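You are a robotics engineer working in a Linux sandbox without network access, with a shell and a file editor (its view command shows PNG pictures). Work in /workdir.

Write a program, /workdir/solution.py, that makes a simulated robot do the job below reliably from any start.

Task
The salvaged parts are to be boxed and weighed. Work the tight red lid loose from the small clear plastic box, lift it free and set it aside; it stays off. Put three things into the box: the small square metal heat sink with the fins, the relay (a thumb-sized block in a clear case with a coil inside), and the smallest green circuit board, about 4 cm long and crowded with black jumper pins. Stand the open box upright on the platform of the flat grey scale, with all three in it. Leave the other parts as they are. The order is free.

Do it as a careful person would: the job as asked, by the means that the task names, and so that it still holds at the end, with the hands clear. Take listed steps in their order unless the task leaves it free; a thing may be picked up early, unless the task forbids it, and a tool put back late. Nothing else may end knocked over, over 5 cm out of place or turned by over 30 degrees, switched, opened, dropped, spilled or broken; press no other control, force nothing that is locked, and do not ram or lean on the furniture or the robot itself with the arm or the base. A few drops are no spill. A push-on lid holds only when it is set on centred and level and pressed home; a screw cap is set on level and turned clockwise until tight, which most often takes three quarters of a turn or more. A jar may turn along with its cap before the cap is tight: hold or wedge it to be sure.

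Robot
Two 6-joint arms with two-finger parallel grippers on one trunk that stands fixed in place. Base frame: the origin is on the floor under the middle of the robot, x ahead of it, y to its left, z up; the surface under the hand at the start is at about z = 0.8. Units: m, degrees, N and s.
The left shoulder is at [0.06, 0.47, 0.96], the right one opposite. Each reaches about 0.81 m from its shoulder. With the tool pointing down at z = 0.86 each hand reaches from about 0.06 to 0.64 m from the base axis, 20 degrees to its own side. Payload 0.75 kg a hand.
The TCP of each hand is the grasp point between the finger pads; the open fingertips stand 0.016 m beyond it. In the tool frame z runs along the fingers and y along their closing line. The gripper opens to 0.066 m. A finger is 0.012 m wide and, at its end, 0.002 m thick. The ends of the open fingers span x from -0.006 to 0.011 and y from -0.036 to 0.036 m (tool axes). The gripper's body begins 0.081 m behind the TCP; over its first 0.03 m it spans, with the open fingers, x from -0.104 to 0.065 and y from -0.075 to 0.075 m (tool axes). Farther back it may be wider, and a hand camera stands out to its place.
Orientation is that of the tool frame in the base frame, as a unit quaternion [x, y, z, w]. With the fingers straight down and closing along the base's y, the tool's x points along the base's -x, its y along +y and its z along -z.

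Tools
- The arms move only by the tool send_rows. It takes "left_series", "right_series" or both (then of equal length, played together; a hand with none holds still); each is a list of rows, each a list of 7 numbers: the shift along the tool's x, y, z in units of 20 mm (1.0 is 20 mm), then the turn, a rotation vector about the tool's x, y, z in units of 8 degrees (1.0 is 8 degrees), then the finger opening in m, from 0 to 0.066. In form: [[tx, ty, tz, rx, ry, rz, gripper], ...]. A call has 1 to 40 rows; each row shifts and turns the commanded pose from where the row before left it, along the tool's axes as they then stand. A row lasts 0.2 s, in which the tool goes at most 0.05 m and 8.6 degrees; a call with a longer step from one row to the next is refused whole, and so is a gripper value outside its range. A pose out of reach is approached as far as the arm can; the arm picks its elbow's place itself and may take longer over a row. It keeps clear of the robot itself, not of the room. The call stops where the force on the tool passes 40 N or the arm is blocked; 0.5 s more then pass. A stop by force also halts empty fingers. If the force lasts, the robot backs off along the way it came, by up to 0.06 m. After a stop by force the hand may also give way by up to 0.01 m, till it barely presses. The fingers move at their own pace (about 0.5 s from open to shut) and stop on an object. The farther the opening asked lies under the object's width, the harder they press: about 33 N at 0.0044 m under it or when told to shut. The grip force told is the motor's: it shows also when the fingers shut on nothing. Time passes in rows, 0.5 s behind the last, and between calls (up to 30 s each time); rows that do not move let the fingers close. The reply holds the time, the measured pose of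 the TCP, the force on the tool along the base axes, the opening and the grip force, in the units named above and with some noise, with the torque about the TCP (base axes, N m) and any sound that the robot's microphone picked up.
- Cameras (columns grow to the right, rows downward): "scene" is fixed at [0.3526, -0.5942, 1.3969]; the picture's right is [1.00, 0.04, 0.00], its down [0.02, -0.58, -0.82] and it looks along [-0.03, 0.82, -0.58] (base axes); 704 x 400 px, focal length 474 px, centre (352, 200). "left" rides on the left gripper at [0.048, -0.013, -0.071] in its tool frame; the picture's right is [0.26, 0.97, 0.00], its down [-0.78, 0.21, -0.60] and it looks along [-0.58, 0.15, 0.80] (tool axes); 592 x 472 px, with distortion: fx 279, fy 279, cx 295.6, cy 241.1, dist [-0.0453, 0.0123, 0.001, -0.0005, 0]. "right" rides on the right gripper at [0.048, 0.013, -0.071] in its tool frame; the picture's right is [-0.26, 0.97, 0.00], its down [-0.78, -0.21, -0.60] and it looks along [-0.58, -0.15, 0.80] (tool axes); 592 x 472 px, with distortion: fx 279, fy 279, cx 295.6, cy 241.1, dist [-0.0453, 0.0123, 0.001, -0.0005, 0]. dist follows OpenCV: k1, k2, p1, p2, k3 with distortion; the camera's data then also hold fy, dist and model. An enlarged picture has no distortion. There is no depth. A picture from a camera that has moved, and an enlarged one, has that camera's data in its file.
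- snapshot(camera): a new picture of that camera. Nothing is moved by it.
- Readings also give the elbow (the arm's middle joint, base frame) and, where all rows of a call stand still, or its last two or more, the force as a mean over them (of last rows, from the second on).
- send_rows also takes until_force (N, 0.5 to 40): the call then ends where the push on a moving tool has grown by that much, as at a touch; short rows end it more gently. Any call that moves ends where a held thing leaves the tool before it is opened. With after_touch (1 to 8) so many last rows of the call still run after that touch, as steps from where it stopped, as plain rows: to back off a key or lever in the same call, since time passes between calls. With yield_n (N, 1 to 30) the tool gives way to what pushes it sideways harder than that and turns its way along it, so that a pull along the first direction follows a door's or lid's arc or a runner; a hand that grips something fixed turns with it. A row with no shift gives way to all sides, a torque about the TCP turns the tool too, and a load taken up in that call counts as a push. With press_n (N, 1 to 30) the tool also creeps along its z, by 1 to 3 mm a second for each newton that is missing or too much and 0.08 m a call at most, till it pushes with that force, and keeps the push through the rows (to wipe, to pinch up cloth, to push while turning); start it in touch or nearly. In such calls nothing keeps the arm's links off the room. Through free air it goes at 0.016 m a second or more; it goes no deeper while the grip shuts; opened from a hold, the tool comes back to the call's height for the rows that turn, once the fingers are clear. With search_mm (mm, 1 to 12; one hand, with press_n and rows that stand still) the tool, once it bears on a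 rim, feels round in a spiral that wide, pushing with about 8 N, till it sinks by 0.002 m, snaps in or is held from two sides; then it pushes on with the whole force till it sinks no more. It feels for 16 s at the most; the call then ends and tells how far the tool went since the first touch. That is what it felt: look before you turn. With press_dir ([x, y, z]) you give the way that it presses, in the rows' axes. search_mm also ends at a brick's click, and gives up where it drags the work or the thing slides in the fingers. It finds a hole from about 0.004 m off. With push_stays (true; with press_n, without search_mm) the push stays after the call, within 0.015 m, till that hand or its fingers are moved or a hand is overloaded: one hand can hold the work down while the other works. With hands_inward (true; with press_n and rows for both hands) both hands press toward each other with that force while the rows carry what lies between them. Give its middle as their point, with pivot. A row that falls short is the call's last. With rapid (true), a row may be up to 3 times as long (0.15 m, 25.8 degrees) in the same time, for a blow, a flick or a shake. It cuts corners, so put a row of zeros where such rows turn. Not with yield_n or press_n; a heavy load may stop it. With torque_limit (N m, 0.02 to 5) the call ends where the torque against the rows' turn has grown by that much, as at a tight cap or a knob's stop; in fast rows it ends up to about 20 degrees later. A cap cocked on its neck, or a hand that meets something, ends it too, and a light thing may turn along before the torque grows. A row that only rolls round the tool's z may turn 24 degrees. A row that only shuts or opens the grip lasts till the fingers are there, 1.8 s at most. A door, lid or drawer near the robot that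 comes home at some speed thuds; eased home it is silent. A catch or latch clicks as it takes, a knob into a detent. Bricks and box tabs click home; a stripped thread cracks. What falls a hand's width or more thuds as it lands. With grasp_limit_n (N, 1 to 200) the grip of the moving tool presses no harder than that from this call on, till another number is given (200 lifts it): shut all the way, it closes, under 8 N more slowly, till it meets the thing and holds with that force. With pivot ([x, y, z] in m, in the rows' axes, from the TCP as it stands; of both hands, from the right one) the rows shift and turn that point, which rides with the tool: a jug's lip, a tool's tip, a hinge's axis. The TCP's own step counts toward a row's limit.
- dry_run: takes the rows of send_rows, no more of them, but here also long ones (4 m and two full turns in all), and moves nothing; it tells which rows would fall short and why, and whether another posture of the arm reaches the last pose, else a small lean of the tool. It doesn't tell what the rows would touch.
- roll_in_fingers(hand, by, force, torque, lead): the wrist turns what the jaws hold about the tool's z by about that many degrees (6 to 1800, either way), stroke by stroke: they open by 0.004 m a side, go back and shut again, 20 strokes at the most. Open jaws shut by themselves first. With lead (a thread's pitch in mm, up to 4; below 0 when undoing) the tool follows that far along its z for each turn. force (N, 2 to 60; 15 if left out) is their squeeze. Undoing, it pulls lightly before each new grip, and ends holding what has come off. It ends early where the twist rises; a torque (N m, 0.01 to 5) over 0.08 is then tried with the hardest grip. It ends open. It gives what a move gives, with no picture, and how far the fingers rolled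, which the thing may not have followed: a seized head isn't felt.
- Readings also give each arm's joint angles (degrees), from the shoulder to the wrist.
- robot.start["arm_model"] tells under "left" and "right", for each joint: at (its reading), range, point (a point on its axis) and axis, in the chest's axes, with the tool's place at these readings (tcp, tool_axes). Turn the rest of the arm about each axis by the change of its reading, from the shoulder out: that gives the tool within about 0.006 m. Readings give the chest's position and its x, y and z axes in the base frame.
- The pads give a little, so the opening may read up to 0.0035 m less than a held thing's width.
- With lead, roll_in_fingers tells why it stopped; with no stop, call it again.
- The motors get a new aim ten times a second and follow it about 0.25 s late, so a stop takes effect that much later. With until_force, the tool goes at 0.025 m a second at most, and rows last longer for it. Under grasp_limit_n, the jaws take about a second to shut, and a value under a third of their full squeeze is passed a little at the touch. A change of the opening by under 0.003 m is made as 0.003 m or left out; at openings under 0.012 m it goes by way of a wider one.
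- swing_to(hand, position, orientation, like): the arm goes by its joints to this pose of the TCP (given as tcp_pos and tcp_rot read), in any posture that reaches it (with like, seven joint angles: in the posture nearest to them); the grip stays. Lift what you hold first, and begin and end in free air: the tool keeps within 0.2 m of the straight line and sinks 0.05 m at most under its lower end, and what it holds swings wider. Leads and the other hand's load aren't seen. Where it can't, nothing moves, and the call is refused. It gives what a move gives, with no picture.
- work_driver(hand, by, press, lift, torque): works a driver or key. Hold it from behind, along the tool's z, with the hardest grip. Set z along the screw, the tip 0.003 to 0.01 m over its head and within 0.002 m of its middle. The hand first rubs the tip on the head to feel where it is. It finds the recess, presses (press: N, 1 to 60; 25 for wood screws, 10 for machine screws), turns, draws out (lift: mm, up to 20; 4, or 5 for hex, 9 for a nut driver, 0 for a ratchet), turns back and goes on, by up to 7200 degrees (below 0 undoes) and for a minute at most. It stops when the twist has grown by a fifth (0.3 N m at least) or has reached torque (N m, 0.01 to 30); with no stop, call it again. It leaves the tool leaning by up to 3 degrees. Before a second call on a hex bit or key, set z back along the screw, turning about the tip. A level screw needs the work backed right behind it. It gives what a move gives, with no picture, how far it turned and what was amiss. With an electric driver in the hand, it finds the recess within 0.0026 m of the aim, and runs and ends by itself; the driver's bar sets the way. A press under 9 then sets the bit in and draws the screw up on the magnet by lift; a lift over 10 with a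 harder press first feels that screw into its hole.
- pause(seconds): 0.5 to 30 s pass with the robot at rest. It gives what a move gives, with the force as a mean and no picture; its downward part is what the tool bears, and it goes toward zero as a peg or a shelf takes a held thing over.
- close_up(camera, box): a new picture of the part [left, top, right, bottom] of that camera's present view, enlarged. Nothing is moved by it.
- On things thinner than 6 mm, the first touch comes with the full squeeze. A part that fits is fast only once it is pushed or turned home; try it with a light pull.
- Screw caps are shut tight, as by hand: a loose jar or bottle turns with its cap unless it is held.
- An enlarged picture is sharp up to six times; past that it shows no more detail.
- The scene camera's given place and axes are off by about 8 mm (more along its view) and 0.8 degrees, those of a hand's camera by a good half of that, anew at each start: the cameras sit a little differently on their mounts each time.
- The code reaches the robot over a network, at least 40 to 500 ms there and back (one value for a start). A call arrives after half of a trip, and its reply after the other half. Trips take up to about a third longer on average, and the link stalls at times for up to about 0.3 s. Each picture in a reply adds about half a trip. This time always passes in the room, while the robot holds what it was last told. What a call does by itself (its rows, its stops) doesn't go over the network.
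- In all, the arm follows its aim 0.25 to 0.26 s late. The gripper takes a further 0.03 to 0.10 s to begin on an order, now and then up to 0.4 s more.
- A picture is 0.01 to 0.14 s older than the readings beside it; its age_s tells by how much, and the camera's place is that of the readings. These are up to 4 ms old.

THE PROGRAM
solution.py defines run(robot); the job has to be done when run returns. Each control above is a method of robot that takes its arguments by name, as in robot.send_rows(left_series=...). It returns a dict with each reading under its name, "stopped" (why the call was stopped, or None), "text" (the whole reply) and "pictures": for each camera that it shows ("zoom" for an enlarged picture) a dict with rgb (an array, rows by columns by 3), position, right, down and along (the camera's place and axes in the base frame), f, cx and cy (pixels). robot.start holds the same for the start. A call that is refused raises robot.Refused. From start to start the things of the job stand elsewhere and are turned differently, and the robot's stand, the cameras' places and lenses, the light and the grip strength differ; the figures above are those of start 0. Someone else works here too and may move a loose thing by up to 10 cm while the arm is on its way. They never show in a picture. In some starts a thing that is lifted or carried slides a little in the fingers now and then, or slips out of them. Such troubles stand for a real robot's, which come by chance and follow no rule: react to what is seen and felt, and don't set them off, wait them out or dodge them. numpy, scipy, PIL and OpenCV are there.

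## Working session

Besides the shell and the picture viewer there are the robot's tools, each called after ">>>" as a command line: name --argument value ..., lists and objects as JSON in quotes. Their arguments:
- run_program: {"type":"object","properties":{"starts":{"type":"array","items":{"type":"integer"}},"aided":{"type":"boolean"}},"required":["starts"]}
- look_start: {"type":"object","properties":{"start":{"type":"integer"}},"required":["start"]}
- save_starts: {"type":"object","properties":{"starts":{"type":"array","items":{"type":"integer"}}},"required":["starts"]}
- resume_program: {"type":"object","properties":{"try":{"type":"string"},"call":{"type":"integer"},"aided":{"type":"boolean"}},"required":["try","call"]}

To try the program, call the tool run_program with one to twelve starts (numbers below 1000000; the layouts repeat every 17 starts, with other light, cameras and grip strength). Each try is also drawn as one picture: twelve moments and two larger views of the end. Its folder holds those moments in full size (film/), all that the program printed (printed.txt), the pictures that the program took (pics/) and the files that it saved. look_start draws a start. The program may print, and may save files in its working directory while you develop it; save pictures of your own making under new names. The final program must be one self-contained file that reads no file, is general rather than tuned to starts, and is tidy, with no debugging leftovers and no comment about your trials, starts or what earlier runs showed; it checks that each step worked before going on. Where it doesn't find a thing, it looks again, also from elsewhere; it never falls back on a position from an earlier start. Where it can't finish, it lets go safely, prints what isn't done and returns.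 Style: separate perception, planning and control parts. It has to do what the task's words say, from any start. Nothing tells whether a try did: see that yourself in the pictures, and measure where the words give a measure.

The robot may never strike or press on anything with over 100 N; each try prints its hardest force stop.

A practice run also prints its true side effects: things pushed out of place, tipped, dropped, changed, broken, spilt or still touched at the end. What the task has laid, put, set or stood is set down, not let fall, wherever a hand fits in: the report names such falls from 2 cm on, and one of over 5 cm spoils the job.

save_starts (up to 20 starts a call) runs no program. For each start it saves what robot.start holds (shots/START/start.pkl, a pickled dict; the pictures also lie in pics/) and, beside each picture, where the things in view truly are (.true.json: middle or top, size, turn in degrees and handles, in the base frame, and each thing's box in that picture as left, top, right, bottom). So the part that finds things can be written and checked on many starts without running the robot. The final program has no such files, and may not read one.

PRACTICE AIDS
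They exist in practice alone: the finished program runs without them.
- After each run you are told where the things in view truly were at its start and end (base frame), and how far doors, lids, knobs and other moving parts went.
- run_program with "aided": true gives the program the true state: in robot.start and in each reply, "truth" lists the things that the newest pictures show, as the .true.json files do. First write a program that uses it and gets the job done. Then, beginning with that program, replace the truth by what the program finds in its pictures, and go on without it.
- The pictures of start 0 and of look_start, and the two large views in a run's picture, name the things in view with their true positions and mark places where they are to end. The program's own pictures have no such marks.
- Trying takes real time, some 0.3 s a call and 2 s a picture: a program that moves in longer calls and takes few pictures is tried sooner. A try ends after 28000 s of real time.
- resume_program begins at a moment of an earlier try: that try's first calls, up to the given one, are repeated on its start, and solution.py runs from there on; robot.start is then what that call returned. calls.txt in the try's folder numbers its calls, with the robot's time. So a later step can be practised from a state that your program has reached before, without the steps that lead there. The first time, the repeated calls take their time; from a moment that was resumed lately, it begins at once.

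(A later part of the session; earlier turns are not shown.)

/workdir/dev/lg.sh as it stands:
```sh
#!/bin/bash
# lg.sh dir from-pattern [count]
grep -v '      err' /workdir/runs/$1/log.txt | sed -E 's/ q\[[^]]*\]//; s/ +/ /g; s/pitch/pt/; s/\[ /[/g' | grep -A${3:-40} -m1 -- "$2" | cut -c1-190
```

>>> run_program --starts '[230,233,234,235,236,237,239]' --aided true

```text
start 230: the program ran to its end; ended at 351 s after 167 calls; force stops 0; side effects: none; picture: runs/042_start230/film.png
truly, at the start (base frame, m): parts box middle [0.42, 0.13, 0.826], turned -90.0 degrees; heat sink middle [0.343, 0.358, 0.807], turned -147.0 degrees; jumper board middle [0.552, 0.216, 0.811], turned 103.0 degrees; clear relay middle [0.598, 0.142, 0.812], turned -83.0 degrees; parts scale pan top [0.398, -0.1, 0.818], turned -90.0 degrees; parts scale middle [0.38, -0.1, 0.809], turned -90.0 degrees; lid middle [0.42, 0.13, 0.851], turned -90.0 degrees; parts scale tare button middle [0.294, -0.155, 0.819], slid to -0.0 (shut 0.0, open 0.002); chip tester power switch middle [0.567, 0.544, 0.845], slid to 0.0 (shut 0.0, open 0.012); chip tester test key middle [0.568, 0.612, 0.84], slid to -0.0 (shut 0.0, open 0.002); chip tester middle [0.595, 0.57, 0.828], turned -90.0 degrees; test socket lid middle [0.613, 0.606, 0.853], turned to -0.0 degrees (shut 0.0, open 105.0); tin signal modulator middle [0.578, 0.007, 0.813], turned -98.0 degrees; 20-pin memory chip marked 006 middle [0.554, 0.1, 0.805], turned -102.0 degrees; red wire middle [0.581, -0.017, 0.803]; 20-pin memory chip marked 005 middle [0.564, 0.099, 0.805], turned -112.0 degrees
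truly, at the end (base frame, m): parts box middle [0.399, -0.098, 0.844], turned -171.0 degrees; heat sink middle [0.4, -0.1, 0.849], turned -172.0 degrees; jumper board middle [0.416, -0.088, 0.832], turned 100.0 degrees; clear relay middle [0.371, -0.102, 0.832], turned -179.0 degrees; parts scale pan top [0.398, -0.1, 0.818], turned -90.0 degrees; lid middle [0.4, 0.497, 0.818], turned -69.0 degrees; chip tester power switch middle [0.567, 0.544, 0.845], slid to 0.0 (shut 0.0, open 0.012); aa battery middle [0.56, -0.433, 0.807], turned 0.0 degrees; aa battery middle [0.56, -0.405, 0.807], turned 0.0 degrees; aa battery middle [0.56, -0.377, 0.807], turned 0.0 degrees; cell contact slider middle [0.55, -0.259, 0.839], slid to 0.0 (shut 0.0, open 0.007); cell tester load key middle [0.568, -0.309, 0.828], slid to -0.0 (shut 0.0, open 0.002); parts scale tare button middle [0.294, -0.155, 0.819], slid to -0.0 (shut 0.0, open 0.002); chip tester test key middle [0.568, 0.612, 0.84], slid to -0.0 (shut 0.0, open 0.002); cell tester middle [0.58, -0.285, 0.821], turned -90.0 degrees; board with two cracked joints middle [0.58, -0.535, 0.805], turned -86.0 degrees
truly, parts that move: parts scale tare button slides from 0 (shut) to 2 (open) mm: -0 at the start, -0 to -0 on the way, -0 at the end; chip tester power switch slides from 0 (shut) to 12 (open) mm: 0 at the start, 0 to 0 on the way, 0 at the end; chip tester test key slides from 0 (shut) to 2 (open) mm: -0 at the start, -0 to -0 on the way, -0 at the end; test socket lid turns from 0 (shut) to 105 (open) degrees: -0 at the start, -0 to -0 on the way, -0 at the end; cell contact slider slides from 0 (shut) to 7 (open) mm: 0 at the start, 0 to 0 on the way, 0 at the end; cell tester load key slides from 0 (shut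) to 2 (open) mm: -0 at the start, -0 to -0 on the way, -0 at the end

start 233: the program ran to its end; ended at 343 s after 181 calls; force stops 0; side effects: none; picture: runs/042_start233/film.png
truly, at the start (base frame, m): parts box middle [0.47, 0.13, 0.826], turned -90.0 degrees; heat sink middle [0.401, 0.382, 0.807], turned 166.0 degrees; jumper board middle [0.617, 0.232, 0.811], turned -104.0 degrees; clear relay middle [0.648, 0.142, 0.812], turned -83.0 degrees; parts scale pan top [0.448, -0.1, 0.818], turned -90.0 degrees; parts scale tare button middle [0.344, -0.155, 0.819], slid to -0.0 (shut 0.0, open 0.002); parts scale middle [0.43, -0.1, 0.809], turned -90.0 degrees; lid middle [0.47, 0.13, 0.851], turned -90.0 degrees; 20-pin memory chip marked 006 middle [0.604, 0.101, 0.805], turned -102.0 degrees; tin signal modulator middle [0.628, 0.007, 0.813], turned -98.0 degrees; red wire middle [0.631, -0.017, 0.803]; 20-pin memory chip marked 005 middle [0.614, 0.1, 0.805], turned -112.0 degrees; orange wire middle [0.639, -0.016, 0.805]; blue wire middle [0.64, -0.031, 0.804]; edge connector adapter middle [0.6, 0.152, 0.804], turned -95.0 degrees; 16-pin memory chip middle [0.628, 0.096, 0.805], turned -98.0 degrees
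truly, at the end (base frame, m): parts box middle [0.447, -0.101, 0.844], turned -86.0 degrees; heat sink middle [0.401, 0.382, 0.807], turned 166.0 degrees; jumper board middle [0.445, -0.072, 0.832], turned -87.0 degrees; clear relay middle [0.447, -0.104, 0.832], turned -86.0 degrees; parts scale pan top [0.448, -0.1, 0.818], turned -90.0 degrees; lid middle [0.402, 0.51, 0.818], turned -137.0 degrees; parts scale tare button middle [0.344, -0.155, 0.819], slid to -0.0 (shut 0.0, open 0.002); aa battery middle [0.61, -0.405, 0.807], turned 0.0 degrees; aa battery middle [0.61, -0.433, 0.807], turned 0.0 degrees; aa battery middle [0.61, -0.377, 0.807], turned 0.0 degrees; cell contact slider middle [0.6, -0.259, 0.839], slid to 0.0 (shut 0.0, open 0.007); cell tester load key middle [0.618, -0.309, 0.828], slid to -0.0 (shut 0.0, open 0.002); chip tester test key middle [0.618, 0.612, 0.84], slid to -0.0 (shut 0.0, open 0.002); cell tester middle [0.63, -0.285, 0.821], turned -90.0 degrees; parts scale middle [0.43, -0.1, 0.809], turned -90.0 degrees; board with two cracked joints middle [0.63, -0.535, 0.805], turned -86.0 degrees
truly, parts that move: parts scale tare button slides from 0 (shut) to 2 (open) mm: -0 at the start, -0 to -0 on the way, -0 at the end; chip tester test key slides from 0 (shut) to 2 (open) mm: -0 at the start, -0 to -0 on the way, -0 at the end; test socket lid turns from 0 (shut) to 105 (open) degrees: -0 at the start, -0 to -0 on the way, -0 at the end; cell contact slider slides from 0 (shut) to 7 (open) mm: 0 at the start, 0 to 0 on the way, 0 at the end; chip tester power switch slides from 0 (shut) to 12 (open) mm: 0 at the start, 0 to 0 on the way, 0 at the end; cell tester load key slides from 0 (shut) to 2 (open) mm: -0 at the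 start, -0 to -0 on the way, -0 at the end; coil voltage dial turns from 0 (shut) to 240 (open) degrees: 0 at the start, 0 to 0 on the way, 0 at the end

start 234: the program ran to its end; ended at 451 s after 188 calls; force stops 3, the hardest at 40 N; side effects: none; picture: runs/042_start234/film.png
truly, at the start (base frame, m): parts box middle [0.42, 0.08, 0.826], turned -90.0 degrees; heat sink middle [0.421, 0.323, 0.807], turned 51.0 degrees; jumper board middle [0.56, 0.223, 0.811], turned 60.0 degrees; clear relay middle [0.598, 0.092, 0.812], turned -83.0 degrees; parts scale pan top [0.398, -0.15, 0.818], turned -90.0 degrees; parts scale middle [0.38, -0.15, 0.809], turned -90.0 degrees; parts scale tare button middle [0.294, -0.205, 0.819], slid to -0.0 (shut 0.0, open 0.002); lid middle [0.42, 0.08, 0.851], turned -90.0 degrees; tin signal modulator middle [0.578, -0.043, 0.813], turned -98.0 degrees; red wire middle [0.581, -0.067, 0.803]; orange wire middle [0.589, -0.066, 0.805]; blue wire middle [0.59, -0.081, 0.804]; 20-pin memory chip marked 006 middle [0.554, 0.051, 0.805], turned -102.0 degrees; black wire middle [0.601, -0.072, 0.807]; black wire middle [0.602, -0.084, 0.808]; 20-pin memory chip marked 005 middle [0.564, 0.05, 0.805], turned -112.0 degrees
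truly, at the end (base frame, m): parts box middle [0.397, -0.149, 0.844], turned -96.0 degrees; heat sink middle [0.398, -0.148, 0.849], turned 88.0 degrees; jumper board middle [0.397, -0.131, 0.832], turned -3.0 degrees; clear relay middle [0.391, -0.172, 0.832], turned -95.0 degrees; parts scale pan top [0.398, -0.15, 0.818], turned -90.0 degrees; lid middle [0.299, 0.208, 0.818], turned -108.0 degrees; parts scale tare button middle [0.294, -0.205, 0.819], slid to -0.0 (shut 0.0, open 0.002); cell contact slider middle [0.55, -0.309, 0.839], slid to 0.0 (shut 0.0, open 0.007); cell tester load key middle [0.568, -0.359, 0.828], slid to -0.0 (shut 0.0, open 0.002); aa battery middle [0.56, -0.427, 0.807], turned 0.0 degrees; aa battery middle [0.56, -0.455, 0.807], turned 0.0 degrees; aa battery middle [0.56, -0.483, 0.807], turned 0.0 degrees; cell tester middle [0.58, -0.335, 0.821], turned -90.0 degrees; parts scale middle [0.38, -0.15, 0.809], turned -90.0 degrees; board with two cracked joints middle [0.58, -0.585, 0.805], turned -86.0 degrees; solder reel middle [0.545, -0.685, 0.812], turned -82.0 degrees
truly, parts that move: parts scale tare button slides from 0 (shut) to 2 (open) mm: -0 at the start, -0 to -0 on the way, -0 at the end; cell contact slider slides from 0 (shut) to 7 (open) mm: 0 at the start, 0 to 0 on the way, 0 at the end; cell tester load key slides from 0 (shut) to 2 (open) mm: -0 at the start, -0 to -0 on the way, -0 at the end; chip tester power switch slides from 0 (shut) to 12 (open) mm: 0 at the start, 0 to 0 on the way, 0 at the end; test socket lid turns from 0 (shut) to 105 (open) degrees: -0 at the start, -0 to -0 on the way, -0 at the end

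start 235: the program ran to its end; ended at 334 s after 171 calls; force stops 0; side effects: none; picture: runs/042_start235/film.png
truly, at the start (base frame, m): parts box middle [0.42, -0.02, 0.826], turned -90.0 degrees; heat sink middle [0.382, 0.253, 0.807], turned -175.0 degrees; jumper board middle [0.537, 0.071, 0.811], turned -87.0 degrees; clear relay middle [0.598, -0.008, 0.812], turned -83.0 degrees; parts scale pan top [0.398, -0.25, 0.818], turned -90.0 degrees; parts scale middle [0.38, -0.25, 0.809], turned -90.0 degrees; lid middle [0.42, -0.02, 0.851], turned -90.0 degrees; parts scale tare button middle [0.294, -0.305, 0.819], slid to -0.0 (shut 0.0, open 0.002); tin signal modulator middle [0.578, -0.143, 0.813], turned -98.0 degrees; 20-pin memory chip marked 006 middle [0.554, -0.049, 0.805], turned -102.0 degrees; red wire middle [0.581, -0.167, 0.803]; orange wire middle [0.589, -0.166, 0.805]; 20-pin memory chip marked 005 middle [0.564, -0.05, 0.805], turned -112.0 degrees; blue wire middle [0.59, -0.181, 0.804]; black wire middle [0.601, -0.172, 0.807]; black wire middle [0.602, -0.184, 0.808]
truly, at the end (base frame, m): parts box middle [0.397, -0.249, 0.844], turned -91.0 degrees; heat sink middle [0.399, -0.247, 0.849], turned -178.0 degrees; jumper board middle [0.401, -0.238, 0.832], turned 0.0 degrees; clear relay middle [0.396, -0.275, 0.832], turned -88.0 degrees; parts scale pan top [0.398, -0.25, 0.818], turned -90.0 degrees; parts scale tare button middle [0.294, -0.305, 0.819], slid to -0.0 (shut 0.0, open 0.002); parts scale middle [0.38, -0.25, 0.809], turned -90.0 degrees; cell contact slider middle [0.55, -0.409, 0.839], slid to 0.0 (shut 0.0, open 0.007); cell tester load key middle [0.568, -0.459, 0.828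], slid to -0.0 (shut 0.0, open 0.002); cell tester middle [0.58, -0.435, 0.821], turned -90.0 degrees; aa battery middle [0.56, -0.527, 0.807], turned 0.0 degrees; aa battery middle [0.56, -0.555, 0.807], turned 0.0 degrees; aa battery middle [0.56, -0.583, 0.807], turned 0.0 degrees; lid middle [0.293, 0.117, 0.818], turned -93.0 degrees; blue wire middle [0.59, -0.181, 0.804]; red wire middle [0.581, -0.167, 0.803]
truly, parts that move: parts scale tare button slides from 0 (shut) to 2 (open) mm: -0 at the start, -0 to -0 on the way, -0 at the end; cell contact slider slides from 0 (shut) to 7 (open) mm: 0 at the start, 0 to 0 on the way, 0 at the end; cell tester load key slides from 0 (shut) to 2 (open) mm: -0 at the start, -0 to -0 on the way, -0 at the end; chip tester power switch slides from 0 (shut) to 12 (open) mm: 0 at the start, 0 to 0 on the way, 0 at the end; chip tester test key slides from 0 (shut) to 2 (open) mm: -0 at the start, -0 to -0 on the way, -0 at the end; test socket lid turns from 0 (shut) to 105 (open) degrees: -0 at the start, -0 to -0 on the way, -0 at the end

start 236: the program ran to its end; ended at 442 s after 185 calls; force stops 0; side effects: none; picture: runs/042_start236/film.png
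truly, at the start (base frame, m): parts box middle [0.47, 0.08, 0.826], turned -90.0 degrees; heat sink middle [0.457, 0.337, 0.807], turned -13.0 degrees; jumper board middle [0.616, 0.184, 0.811], turned 103.0 degrees; clear relay middle [0.648, 0.092, 0.812], turned -83.0 degrees; parts scale pan top [0.448, -0.15, 0.818], turned -90.0 degrees; lid middle [0.47, 0.08, 0.851], turned -90.0 degrees; parts scale tare button middle [0.344, -0.205, 0.819], slid to -0.0 (shut 0.0, open 0.002); parts scale middle [0.43, -0.15, 0.809], turned -90.0 degrees; edge connector adapter middle [0.6, 0.102, 0.804], turned -95.0 degrees; printer port bracket middle [0.677, 0.178, 0.813], turned -82.0 degrees; chip tester power switch middle [0.617, 0.494, 0.845], slid to 0.0 (shut 0.0, open 0.012); 20-pin memory chip marked 006 middle [0.604, 0.051, 0.805], turned -102.0 degrees; 20-pin memory chip marked 005 middle [0.614, 0.05, 0.805], turned -112.0 degrees; 16-pin memory chip middle [0.628, 0.046, 0.805], turned -98.0 degrees; ribbon cable middle [0.719, 0.164, 0.818], its own corners [[0.683, 0.199, 0.807], [0.69, 0.166, 0.806], [0.792, 0.112, 0.804], [0.804, 0.144, 0.805]], 73% lying open; nylon plug middle [0.668, 0.045, 0.808], turned -66.0 degrees
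truly, at the end (base frame, m): parts box middle [0.447, -0.149, 0.844], turned -103.0 degrees; heat sink middle [0.446, -0.102, 0.878], turned -11.0 degrees; jumper board middle [0.454, -0.132, 0.832], turned 162.0 degrees; clear relay middle [0.44, -0.175, 0.832], turned -109.0 degrees; parts scale pan top [0.448, -0.15, 0.818], turned -90.0 degrees; lid middle [0.377, 0.235, 0.818], turned -79.0 degrees; parts scale tare button middle [0.344, -0.205, 0.819], slid to -0.0 (shut 0.0, open 0.002); cell contact slider middle [0.6, -0.309, 0.839], slid to 0.0 (shut 0.0, open 0.007); chip tester power switch middle [0.617, 0.494, 0.845], slid to 0.0 (shut 0.0, open 0.012); cell tester load key middle [0.618, -0.359, 0.828], slid to -0.0 (shut 0.0, open 0.002); aa battery middle [0.61, -0.427, 0.807], turned 0.0 degrees; aa battery middle [0.61, -0.455, 0.807], turned 0.0 degrees; aa battery middle [0.61, -0.483, 0.807], turned 0.0 degrees; parts scale middle [0.43, -0.15, 0.809], turned -90.0 degrees; cell tester middle [0.63, -0.335, 0.821], turned -90.0 degrees; chip tester middle [0.645, 0.52, 0.828], turned -90.0 degrees
truly, parts that move: parts scale tare button slides from 0 (shut) to 2 (open) mm: -0 at the start, -0 to -0 on the way, -0 at the end; chip tester power switch slides from 0 (shut) to 12 (open) mm: 0 at the start, 0 to 0 on the way, 0 at the end; cell contact slider slides from 0 (shut) to 7 (open) mm: 0 at the start, 0 to 0 on the way, 0 at the end; cell tester load key slides from 0 (shut) to 2 (open) mm: -0 at the start, -0 to -0 on the way, -0 at the end; chip tester test key slides from 0 (shut) to 2 (open) mm: -0 at the start, -0 to -0 on the way, -0 at the end; test socket lid turns from 0 (shut) to 105 (open) degrees: -0 at the start, -0 to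 -0 on the way, -0 at the end

start 237: the program ran to its end; ended at 408 s after 201 calls; force stops 0; side effects: none; picture: runs/042_start237/film.png
truly, at the start (base frame, m): parts box middle [0.42, 0.08, 0.826], turned -90.0 degrees; heat sink middle [0.406, 0.277, 0.807], turned -99.0 degrees; jumper board middle [0.555, 0.197, 0.811], turned 22.0 degrees; clear relay middle [0.598, 0.092, 0.812], turned -83.0 degrees; parts scale pan top [0.398, -0.15, 0.818], turned -90.0 degrees; lid middle [0.42, 0.08, 0.851], turned -90.0 degrees; parts scale middle [0.38, -0.15, 0.809], turned -90.0 degrees; parts scale tare button middle [0.294, -0.205, 0.819], slid to -0.0 (shut 0.0, open 0.002); edge connector adapter middle [0.55, 0.102, 0.804], turned -95.0 degrees; 20-pin memory chip marked 006 middle [0.554, 0.051, 0.805], turned -102.0 degrees; 20-pin memory chip marked 005 middle [0.564, 0.05, 0.805], turned -112.0 degrees; printer port bracket middle [0.627, 0.178, 0.813], turned -82.0 degrees; 16-pin memory chip middle [0.578, 0.046, 0.805], turned -98.0 degrees; tin signal modulator middle [0.578, -0.043, 0.813], turned -98.0 degrees; red wire middle [0.581, -0.067, 0.803]; orange wire middle [0.589, -0.066, 0.805]
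truly, at the end (base frame, m): parts box middle [0.397, -0.151, 0.844], turned -91.0 degrees; heat sink middle [0.403, -0.143, 0.851], turned -81.0 degrees; jumper board middle [0.394, -0.131, 0.832], turned 0.0 degrees; clear relay middle [0.394, -0.178, 0.835], turned -133.0 degrees; parts scale pan top [0.398, -0.15, 0.818], turned -90.0 degrees; lid middle [0.297, 0.227, 0.818], turned -92.0 degrees; parts scale tare button middle [0.294, -0.205, 0.819], slid to -0.0 (shut 0.0, open 0.002); cell contact slider middle [0.55, -0.309, 0.839], slid to 0.0 (shut 0.0, open 0.007); cell tester load key middle [0.568, -0.359, 0.828], slid to -0.0 (shut 0.0, open 0.002); aa battery middle [0.56, -0.427, 0.807], turned 0.0 degrees; aa battery middle [0.56, -0.455, 0.807], turned 0.0 degrees; aa battery middle [0.56, -0.483, 0.807], turned 0.0 degrees; cell tester middle [0.58, -0.335, 0.821], turned -90.0 degrees; parts scale middle [0.38, -0.15, 0.809], turned -90.0 degrees; board with two cracked joints middle [0.58, -0.585, 0.805], turned -86.0 degrees; solder reel middle [0.545, -0.685, 0.812], turned -82.0 degrees
truly, parts that move: parts scale tare button slides from 0 (shut) to 2 (open) mm: -0 at the start, -0 to -0 on the way, -0 at the end; cell contact slider slides from 0 (shut) to 7 (open) mm: 0 at the start, 0 to 0 on the way, 0 at the end; cell tester load key slides from 0 (shut) to 2 (open) mm: -0 at the start, -0 to -0 on the way, -0 at the end; chip tester power switch slides from 0 (shut) to 12 (open) mm: 0 at the start, 0 to 0 on the way, 0 at the end; chip tester test key slides from 0 (shut) to 2 (open) mm: -0 at the start, -0 to -0 on the way, -0 at the end; test socket lid turns from 0 (shut) to 105 (open) degrees: -0 at the start, -0 to -0 on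 the way, -0 at the end

start 239: the program ran to its end; ended at 502 s after 220 calls; force stops 1, the hardest at 40 N; side effects: none; picture: runs/042_start239/film.png
truly, at the start (base frame, m): parts box middle [0.42, 0.03, 0.826], turned -90.0 degrees; heat sink middle [0.489, 0.22, 0.807], turned 37.0 degrees; jumper board middle [0.573, 0.151, 0.811], turned -113.0 degrees; clear relay middle [0.598, 0.042, 0.812], turned -83.0 degrees; parts scale pan top [0.398, -0.2, 0.818], turned -90.0 degrees; lid middle [0.42, 0.03, 0.851], turned -90.0 degrees; parts scale middle [0.38, -0.2, 0.809], turned -90.0 degrees; parts scale tare button middle [0.294, -0.255, 0.819], slid to -0.0 (shut 0.0, open 0.002); edge connector adapter middle [0.55, 0.052, 0.804], turned -95.0 degrees; 20-pin memory chip marked 006 middle [0.554, 0.001, 0.805], turned -102.0 degrees; 20-pin memory chip marked 005 middle [0.564, 0.0, 0.805], turned -112.0 degrees; printer port bracket middle [0.627, 0.128, 0.813], turned -82.0 degrees; 16-pin memory chip middle [0.578, -0.004, 0.805], turned -98.0 degrees; tin signal modulator middle [0.578, -0.093, 0.813], turned -98.0 degrees; red wire middle [0.581, -0.117, 0.803]; orange wire middle [0.589, -0.116, 0.805]
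truly, at the end (base frame, m): parts box middle [0.397, -0.2, 0.844], turned -97.0 degrees; heat sink middle [0.398, -0.195, 0.849], turned 87.0 degrees; jumper board middle [0.401, -0.181, 0.832], turned -97.0 degrees; clear relay middle [0.393, -0.227, 0.832], turned -104.0 degrees; parts scale pan top [0.398, -0.2, 0.818], turned -90.0 degrees; parts scale tare button middle [0.294, -0.255, 0.819], slid to -0.0 (shut 0.0, open 0.002); cell contact slider middle [0.55, -0.359, 0.839], slid to 0.0 (shut 0.0, open 0.007); cell tester load key middle [0.568, -0.409, 0.828], slid to -0.0 (shut 0.0, open 0.002); parts scale middle [0.38, -0.2, 0.809], turned -90.0 degrees; aa battery middle [0.56, -0.477, 0.807], turned 0.0 degrees; aa battery middle [0.56, -0.505, 0.807], turned 0.0 degrees; cell tester middle [0.58, -0.385, 0.821], turned -90.0 degrees; lid middle [0.312, 0.153, 0.818], turned -123.0 degrees; aa battery middle [0.56, -0.533, 0.807], turned 0.0 degrees; test socket lid middle [0.613, 0.506, 0.853], turned to -0.0 degrees (shut 0.0, open 105.0); chip tester middle [0.595, 0.47, 0.828], turned -90.0 degrees
truly, parts that move: parts scale tare button slides from 0 (shut) to 2 (open) mm: -0 at the start, -0 to -0 on the way, -0 at the end; test socket lid turns from 0 (shut) to 105 (open) degrees: -0 at the start, -0 to -0 on the way, -0 at the end; cell contact slider slides from 0 (shut) to 7 (open) mm: 0 at the start, 0 to 0 on the way, 0 at the end; cell tester load key slides from 0 (shut) to 2 (open) mm: -0 at the start, -0 to -0 on the way, -0 at the end; chip tester power switch slides from 0 (shut) to 12 (open) mm: 0 at the start, 0 to 0 on the way, 0 at the end; chip tester test key slides from 0 (shut) to 2 (open) mm: -0 at the start, -0 to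 -0 on the way, -0 at the end
```

```bash
cd /workdir && grep '^!!' runs/042_start233/log.txt; grep 'heat sink' runs/042_start233/log.txt | sed -E 's/ +/ /g' | cut -c1-130; dev/lg.sh 042_start233 'box_part:heat' 14 | cut -c1-140
```

```text
!! 123 Setback: the heat sink is out of reach.
!! 127 Setback: the heat sink is out of reach.
!! 131 Setback: the heat sink is out of reach.
!! 135 Setback: the heat sink is out of reach.
!! 139 Setback: the heat sink is out of reach.
!! 143 Setback: the heat sink is out of reach.
!! 161 Setback: the box slipped out of the fingers.
!! 181 Not done: the heat sink is not in the box.
 v16 heat sink not 0.79/0.80 [399.1 380. 800. ] y73 t0 h14 d[1.5 0.5]
 v23 heat sink not 0.58/1.00 [656.7 123.1 800. ] y108 t0 h14 d[ 259.2 -256.5]
 v29 heat sink not 
## /box_part:heat sink
 v34 heat sink not 0.69/1.00 [693.1 108.8 800. ] y-1 t0 h14 d[ 295.6 -270.7]
 v35 heat sink not 0.63/1.00 [626.1 94.1 800. ] y121 t0 h14 d[ 228.6 -285.4]
 v36 heat sink SEEN 1.02/1.00 [692.3 -44.3 800. ] y163 t0 h14 d[ 294.8 -423.9]
 v37 heat sink SEEN 1.05/0.85 [719.4 -45.5 800. ] y125 t0 h14 d[ 321.8 -425. ]
## /box_part:heat sink/pick:heat sink
!! 123 Setback: the heat sink is out of reach.
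## /box_part:heat sink
 v38 heat sink SEEN 1.06/1.00 [742.3 -28.5 800. ] y126 t0 h14 d[ 344.8 -408. ]
## /box_part:heat sink/pick:heat sink
!! 127 Setback: the heat sink is out of reach.
## /box_part:heat sink
 v39 heat sink SEEN 1.10/1.00 [724.8 -42.7 800. ] y122 t0 h14 d[ 327.3 -422.2]
## /box_part:heat sink/pick:heat sink
!! 131 Setback: the heat sink is out of reach.
## /box_part:heat sink
 v40 heat sink SEEN 1.06/1.00 [735.5 -33.5 800. ] y130 t0 h14 d[ 338. -413.]
## /box_part:heat sink/pick:heat sink
!! 135 Setback: the heat sink is out of reach.
## /box_part:heat sink
 v41 heat sink SEEN 1.07/1.00 [743.9 -28.2 800. ] y127 t0 h14 d[ 346.4 -407.8]
## /box_part:heat sink/pick:heat sink
!! 139 Setback: the heat sink is out of reach.
## /box_part:heat sink
 v42 heat sink SEEN 1.10/1.00 [729.9 -39.9 800. ] y127 t0 h14 d[ 332.3 -419.5]
## /box_part:heat sink/pick:heat sink
!! 143 Setback: the heat sink is out of reach.
!! 181 Not done: the heat sink is not in the box.
## /box_part:heat sink
116 t239 L n6 p[531.9 216.5 910.6] pt85 F[-21 12 -4] w65.7/0 
117 close_up left 
 v34 heat sink not 0.69/1.00 [693.1 108.8 800. ] y-1 t0 h14 d[295.6 -270.7]
118 t242 L n9 p[547.2 237.7 910.9] pt85 F[-24 10 -4] w65.7/0 
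119 close_up left 
 v35 heat sink not 0.63/1.00 [626.1 94.1 800. ] y121 t0 h14 d[228.6 -285.4]
120 t246 L n9 p[509.4 113.3 919.6] pt75 F[-18 16 -1] w65.7/0 
121 close_up left 
 v36 heat sink SEEN 1.02/1.00 [692.3 -44.3 800. ] y163 t0 h14 d[294.8 -423.9]
122 t248 L n5 p[530. 62.2 947.5] pt55 F[20 -18 -1] w65.7/0 
123 close_up left 
 v37 heat sink SEEN 1.05/0.85 [719.4 -45.5 800. ] y125 t0 h14 d[321.8 -425. ]
## /box_part:heat sink/pick:heat sink
!! 123 Setback: the heat sink is out of reach.
```

```bash
cd /workdir && dev/lg.sh 042_start236 INJECT 62 | grep -v 'close_up\|snapshot\| R n4' | sed -E 's/ (jb|rl)\[[^]]*\]//g' | cut -c1-130; grep '^!!' runs/042_start23[679]/log.txt | cut -c6-
```

```text
INJECT 142 ('heat sink', 'carry', 0.75)
143 t338 L n4 p[435.5 125.1 903.8] pt90 F[0 0 3] w53.3/0 hs[437 125 860 y-13 t0] 
144 t340 L n4 p[435.6 124.9 903.7] pt90 F[0 -1 3] w0.0/19 
!! 144 Setback: the heat sink slipped out of the fingers.
## /clear_hands
145 t342 L n4 p[435. 124.4 903.5] pt90 F[0 0 4] w65.9/0 
## /box_part:heat sink
## /box_part:heat sink/shows_in_box:heat sink
147 t347 L n8 p[392.6 106.5 929.9] pt85 F[16 -17 1] w65.9/0 
 v40 box not 0.91/1.00 [432.8 85.7 800. ] y-12 t0 h53 d[2.4 7.9]
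149 t351 L n9 p[420.8 121.7 931.4] pt85 F[-15 14 -3] w65.9/0 
 v41 box SEEN 1.15/1.00 [430.3 78. 800. ] y-14 t0 h53 d[-0. 0.2]
 v42 heat sink SEEN 0.93/0.80 [431.4 114.4 823. ] y-12 t0 h14 d[0. -11.4]
## /weigh
 v42 scale SEEN 1.31/1.00 [424.8 -145.5 800. ] y-88 t0 h18 d[0.4 3.7]
152 t357 L n18 p[330.7 419.5 1078. ] pt90 F[2 -1 -9] w65.9/0 
153 t360 R n10 p[342.9 -199.2 1009.6] pt85 F[-10 -10 -4] w65.9/0 
 v43 scale SEEN 1.41/1.00 [425.5 -149.2 800. ] y-90 t0 h18 d[1.1 0. ]
155 t364 R n9 p[329.7 -418.1 1080.8] pt90 F[3 1 -8] w65.9/0 
156 t368 L n16 p[397.1 105.5 930.5] pt85 F[-14 14 -4] w65.9/0 
 v44 box SEEN 0.95/0.90 [432.4 86.7 800. ] y-15 t0 h53 d[2. 8.9]
158 t373 L n14 p[331.8 420.2 1079.3] pt90 F[3 -2 -9] w65.9/0 
159 t378 R n24 p[396.1 95.6 896.4] pt60 F[-13 -23 -1] w65.9/0 
160 t380 R n3 p[393.9 96.3 879.8] pt60 F[3 5 6] w65.9/0 
 v45 box DOUBT 0.60 best 0.75 d[2. 8.9]
!! 161 Setback: the box seems to have been moved.
## /clear_hands
162 t383 L n4 p[331.7 420.7 1082.2] pt90 F[5 -2 -2] w65.9/0 
163 t384 R n3 p[391.1 98.4 902.4] pt60 F[-2 -3 -7] w65.9/0 
## /weigh
165 t392 R n24 p[328.2 -419. 1080.7] pt90 F[1 2 -9] w65.9/0 
166 t395 L n14 p[394.3 115.8 929.9] pt85 F[-11 13 0] w65.9/0 
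 v46 box not 0.75/0.90 [446.5 58.2 800. ] y77 t0 h53 d[16.2 -19.6]
168 t399 L n9 p[423.3 130.1 930.3] pt85 F[-14 10 -3] w65.9/0 
 v47 box SEEN 1.17/0.90 [430.7 78.2 800. ] y-14 t0 h53 d[0.3 0.4]
170 t405 L n18 p[331.1 419.8 1080.2] pt90 F[4 -1 -7] w65.9/0 
171 t411 R n24 p[396. 85.1 896.6] pt60 F[-13 -22 -2] w65.9/0 
172 t412 R n3 p[393.2 86.7 878.8] pt60 F[4 5 6] w65.9/0 
 v48 box STAYS 0.84 best 0.84 d[0.3 0.4]
175 t417 R n5 p[392.3 88.1 844.9] pt60 F[4 5 5] w20.2/0 
177 t422 R n8 p[392.2 88.5 890.4] pt61 F[0 0 -10] w3.2/34 box[434 78 871 y-103 t2] hs[433 126 905 y-12 t2] 
178 t426 R n17 p[406.8 -140.5 895.2] pt60 F[13 11 -5] w3.2/33 box[448 -150 876 y-103 t2] hs[447 -102 910 y-11 t2] 
179 t428 R n8 p[406.4 -139.9 864. ] pt60 F[3 0 7] w3.2/33 box[447 -149 845 y-103 t2] hs[446 -102 879 y-11 t2] 
181 t433 R n6 p[406.8 -140. 906.2] pt60 F[1 -1 -9] w20.5/0 
182 t436 R n11 p[392.5 -180.6 941.7] pt85 F[-11 -11 -3] w65.9/0 
 v49 box SEEN 0.98/0.85 [442.8 -147.6 818. ] y-13 t0 h53 d[1.5 0.6]
 v50 scale STAYS 1.05 best 1.05 d[1.1 0. ]
042_start236/log.txt:!! 89 Setback: the box seems to have been moved.
042_start236/log.txt:!! 144 Setback: the heat sink slipped out of the fingers.
042_start236/log.txt:!! 161 Setback: the box seems to have been moved.
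042_start236/log.txt:!! 185 Done.
042_start237/log.txt:!! 89 Setback: the relay slipped out of the fingers.
042_start237/log.txt:!! 108 Setback: the relay is not to be seen.
042_start237/log.txt:!! 201 Done.
042_start239/log.txt:!! 93 Setback: the relay slipped out of the fingers.
042_start239/log.txt:!! 145 Setback: the heat sink seems to have been moved.
042_start239/log.txt:!! 167 Setback: the heat sink is not to be seen.
042_start239/log.txt:!! 220 Done.
```

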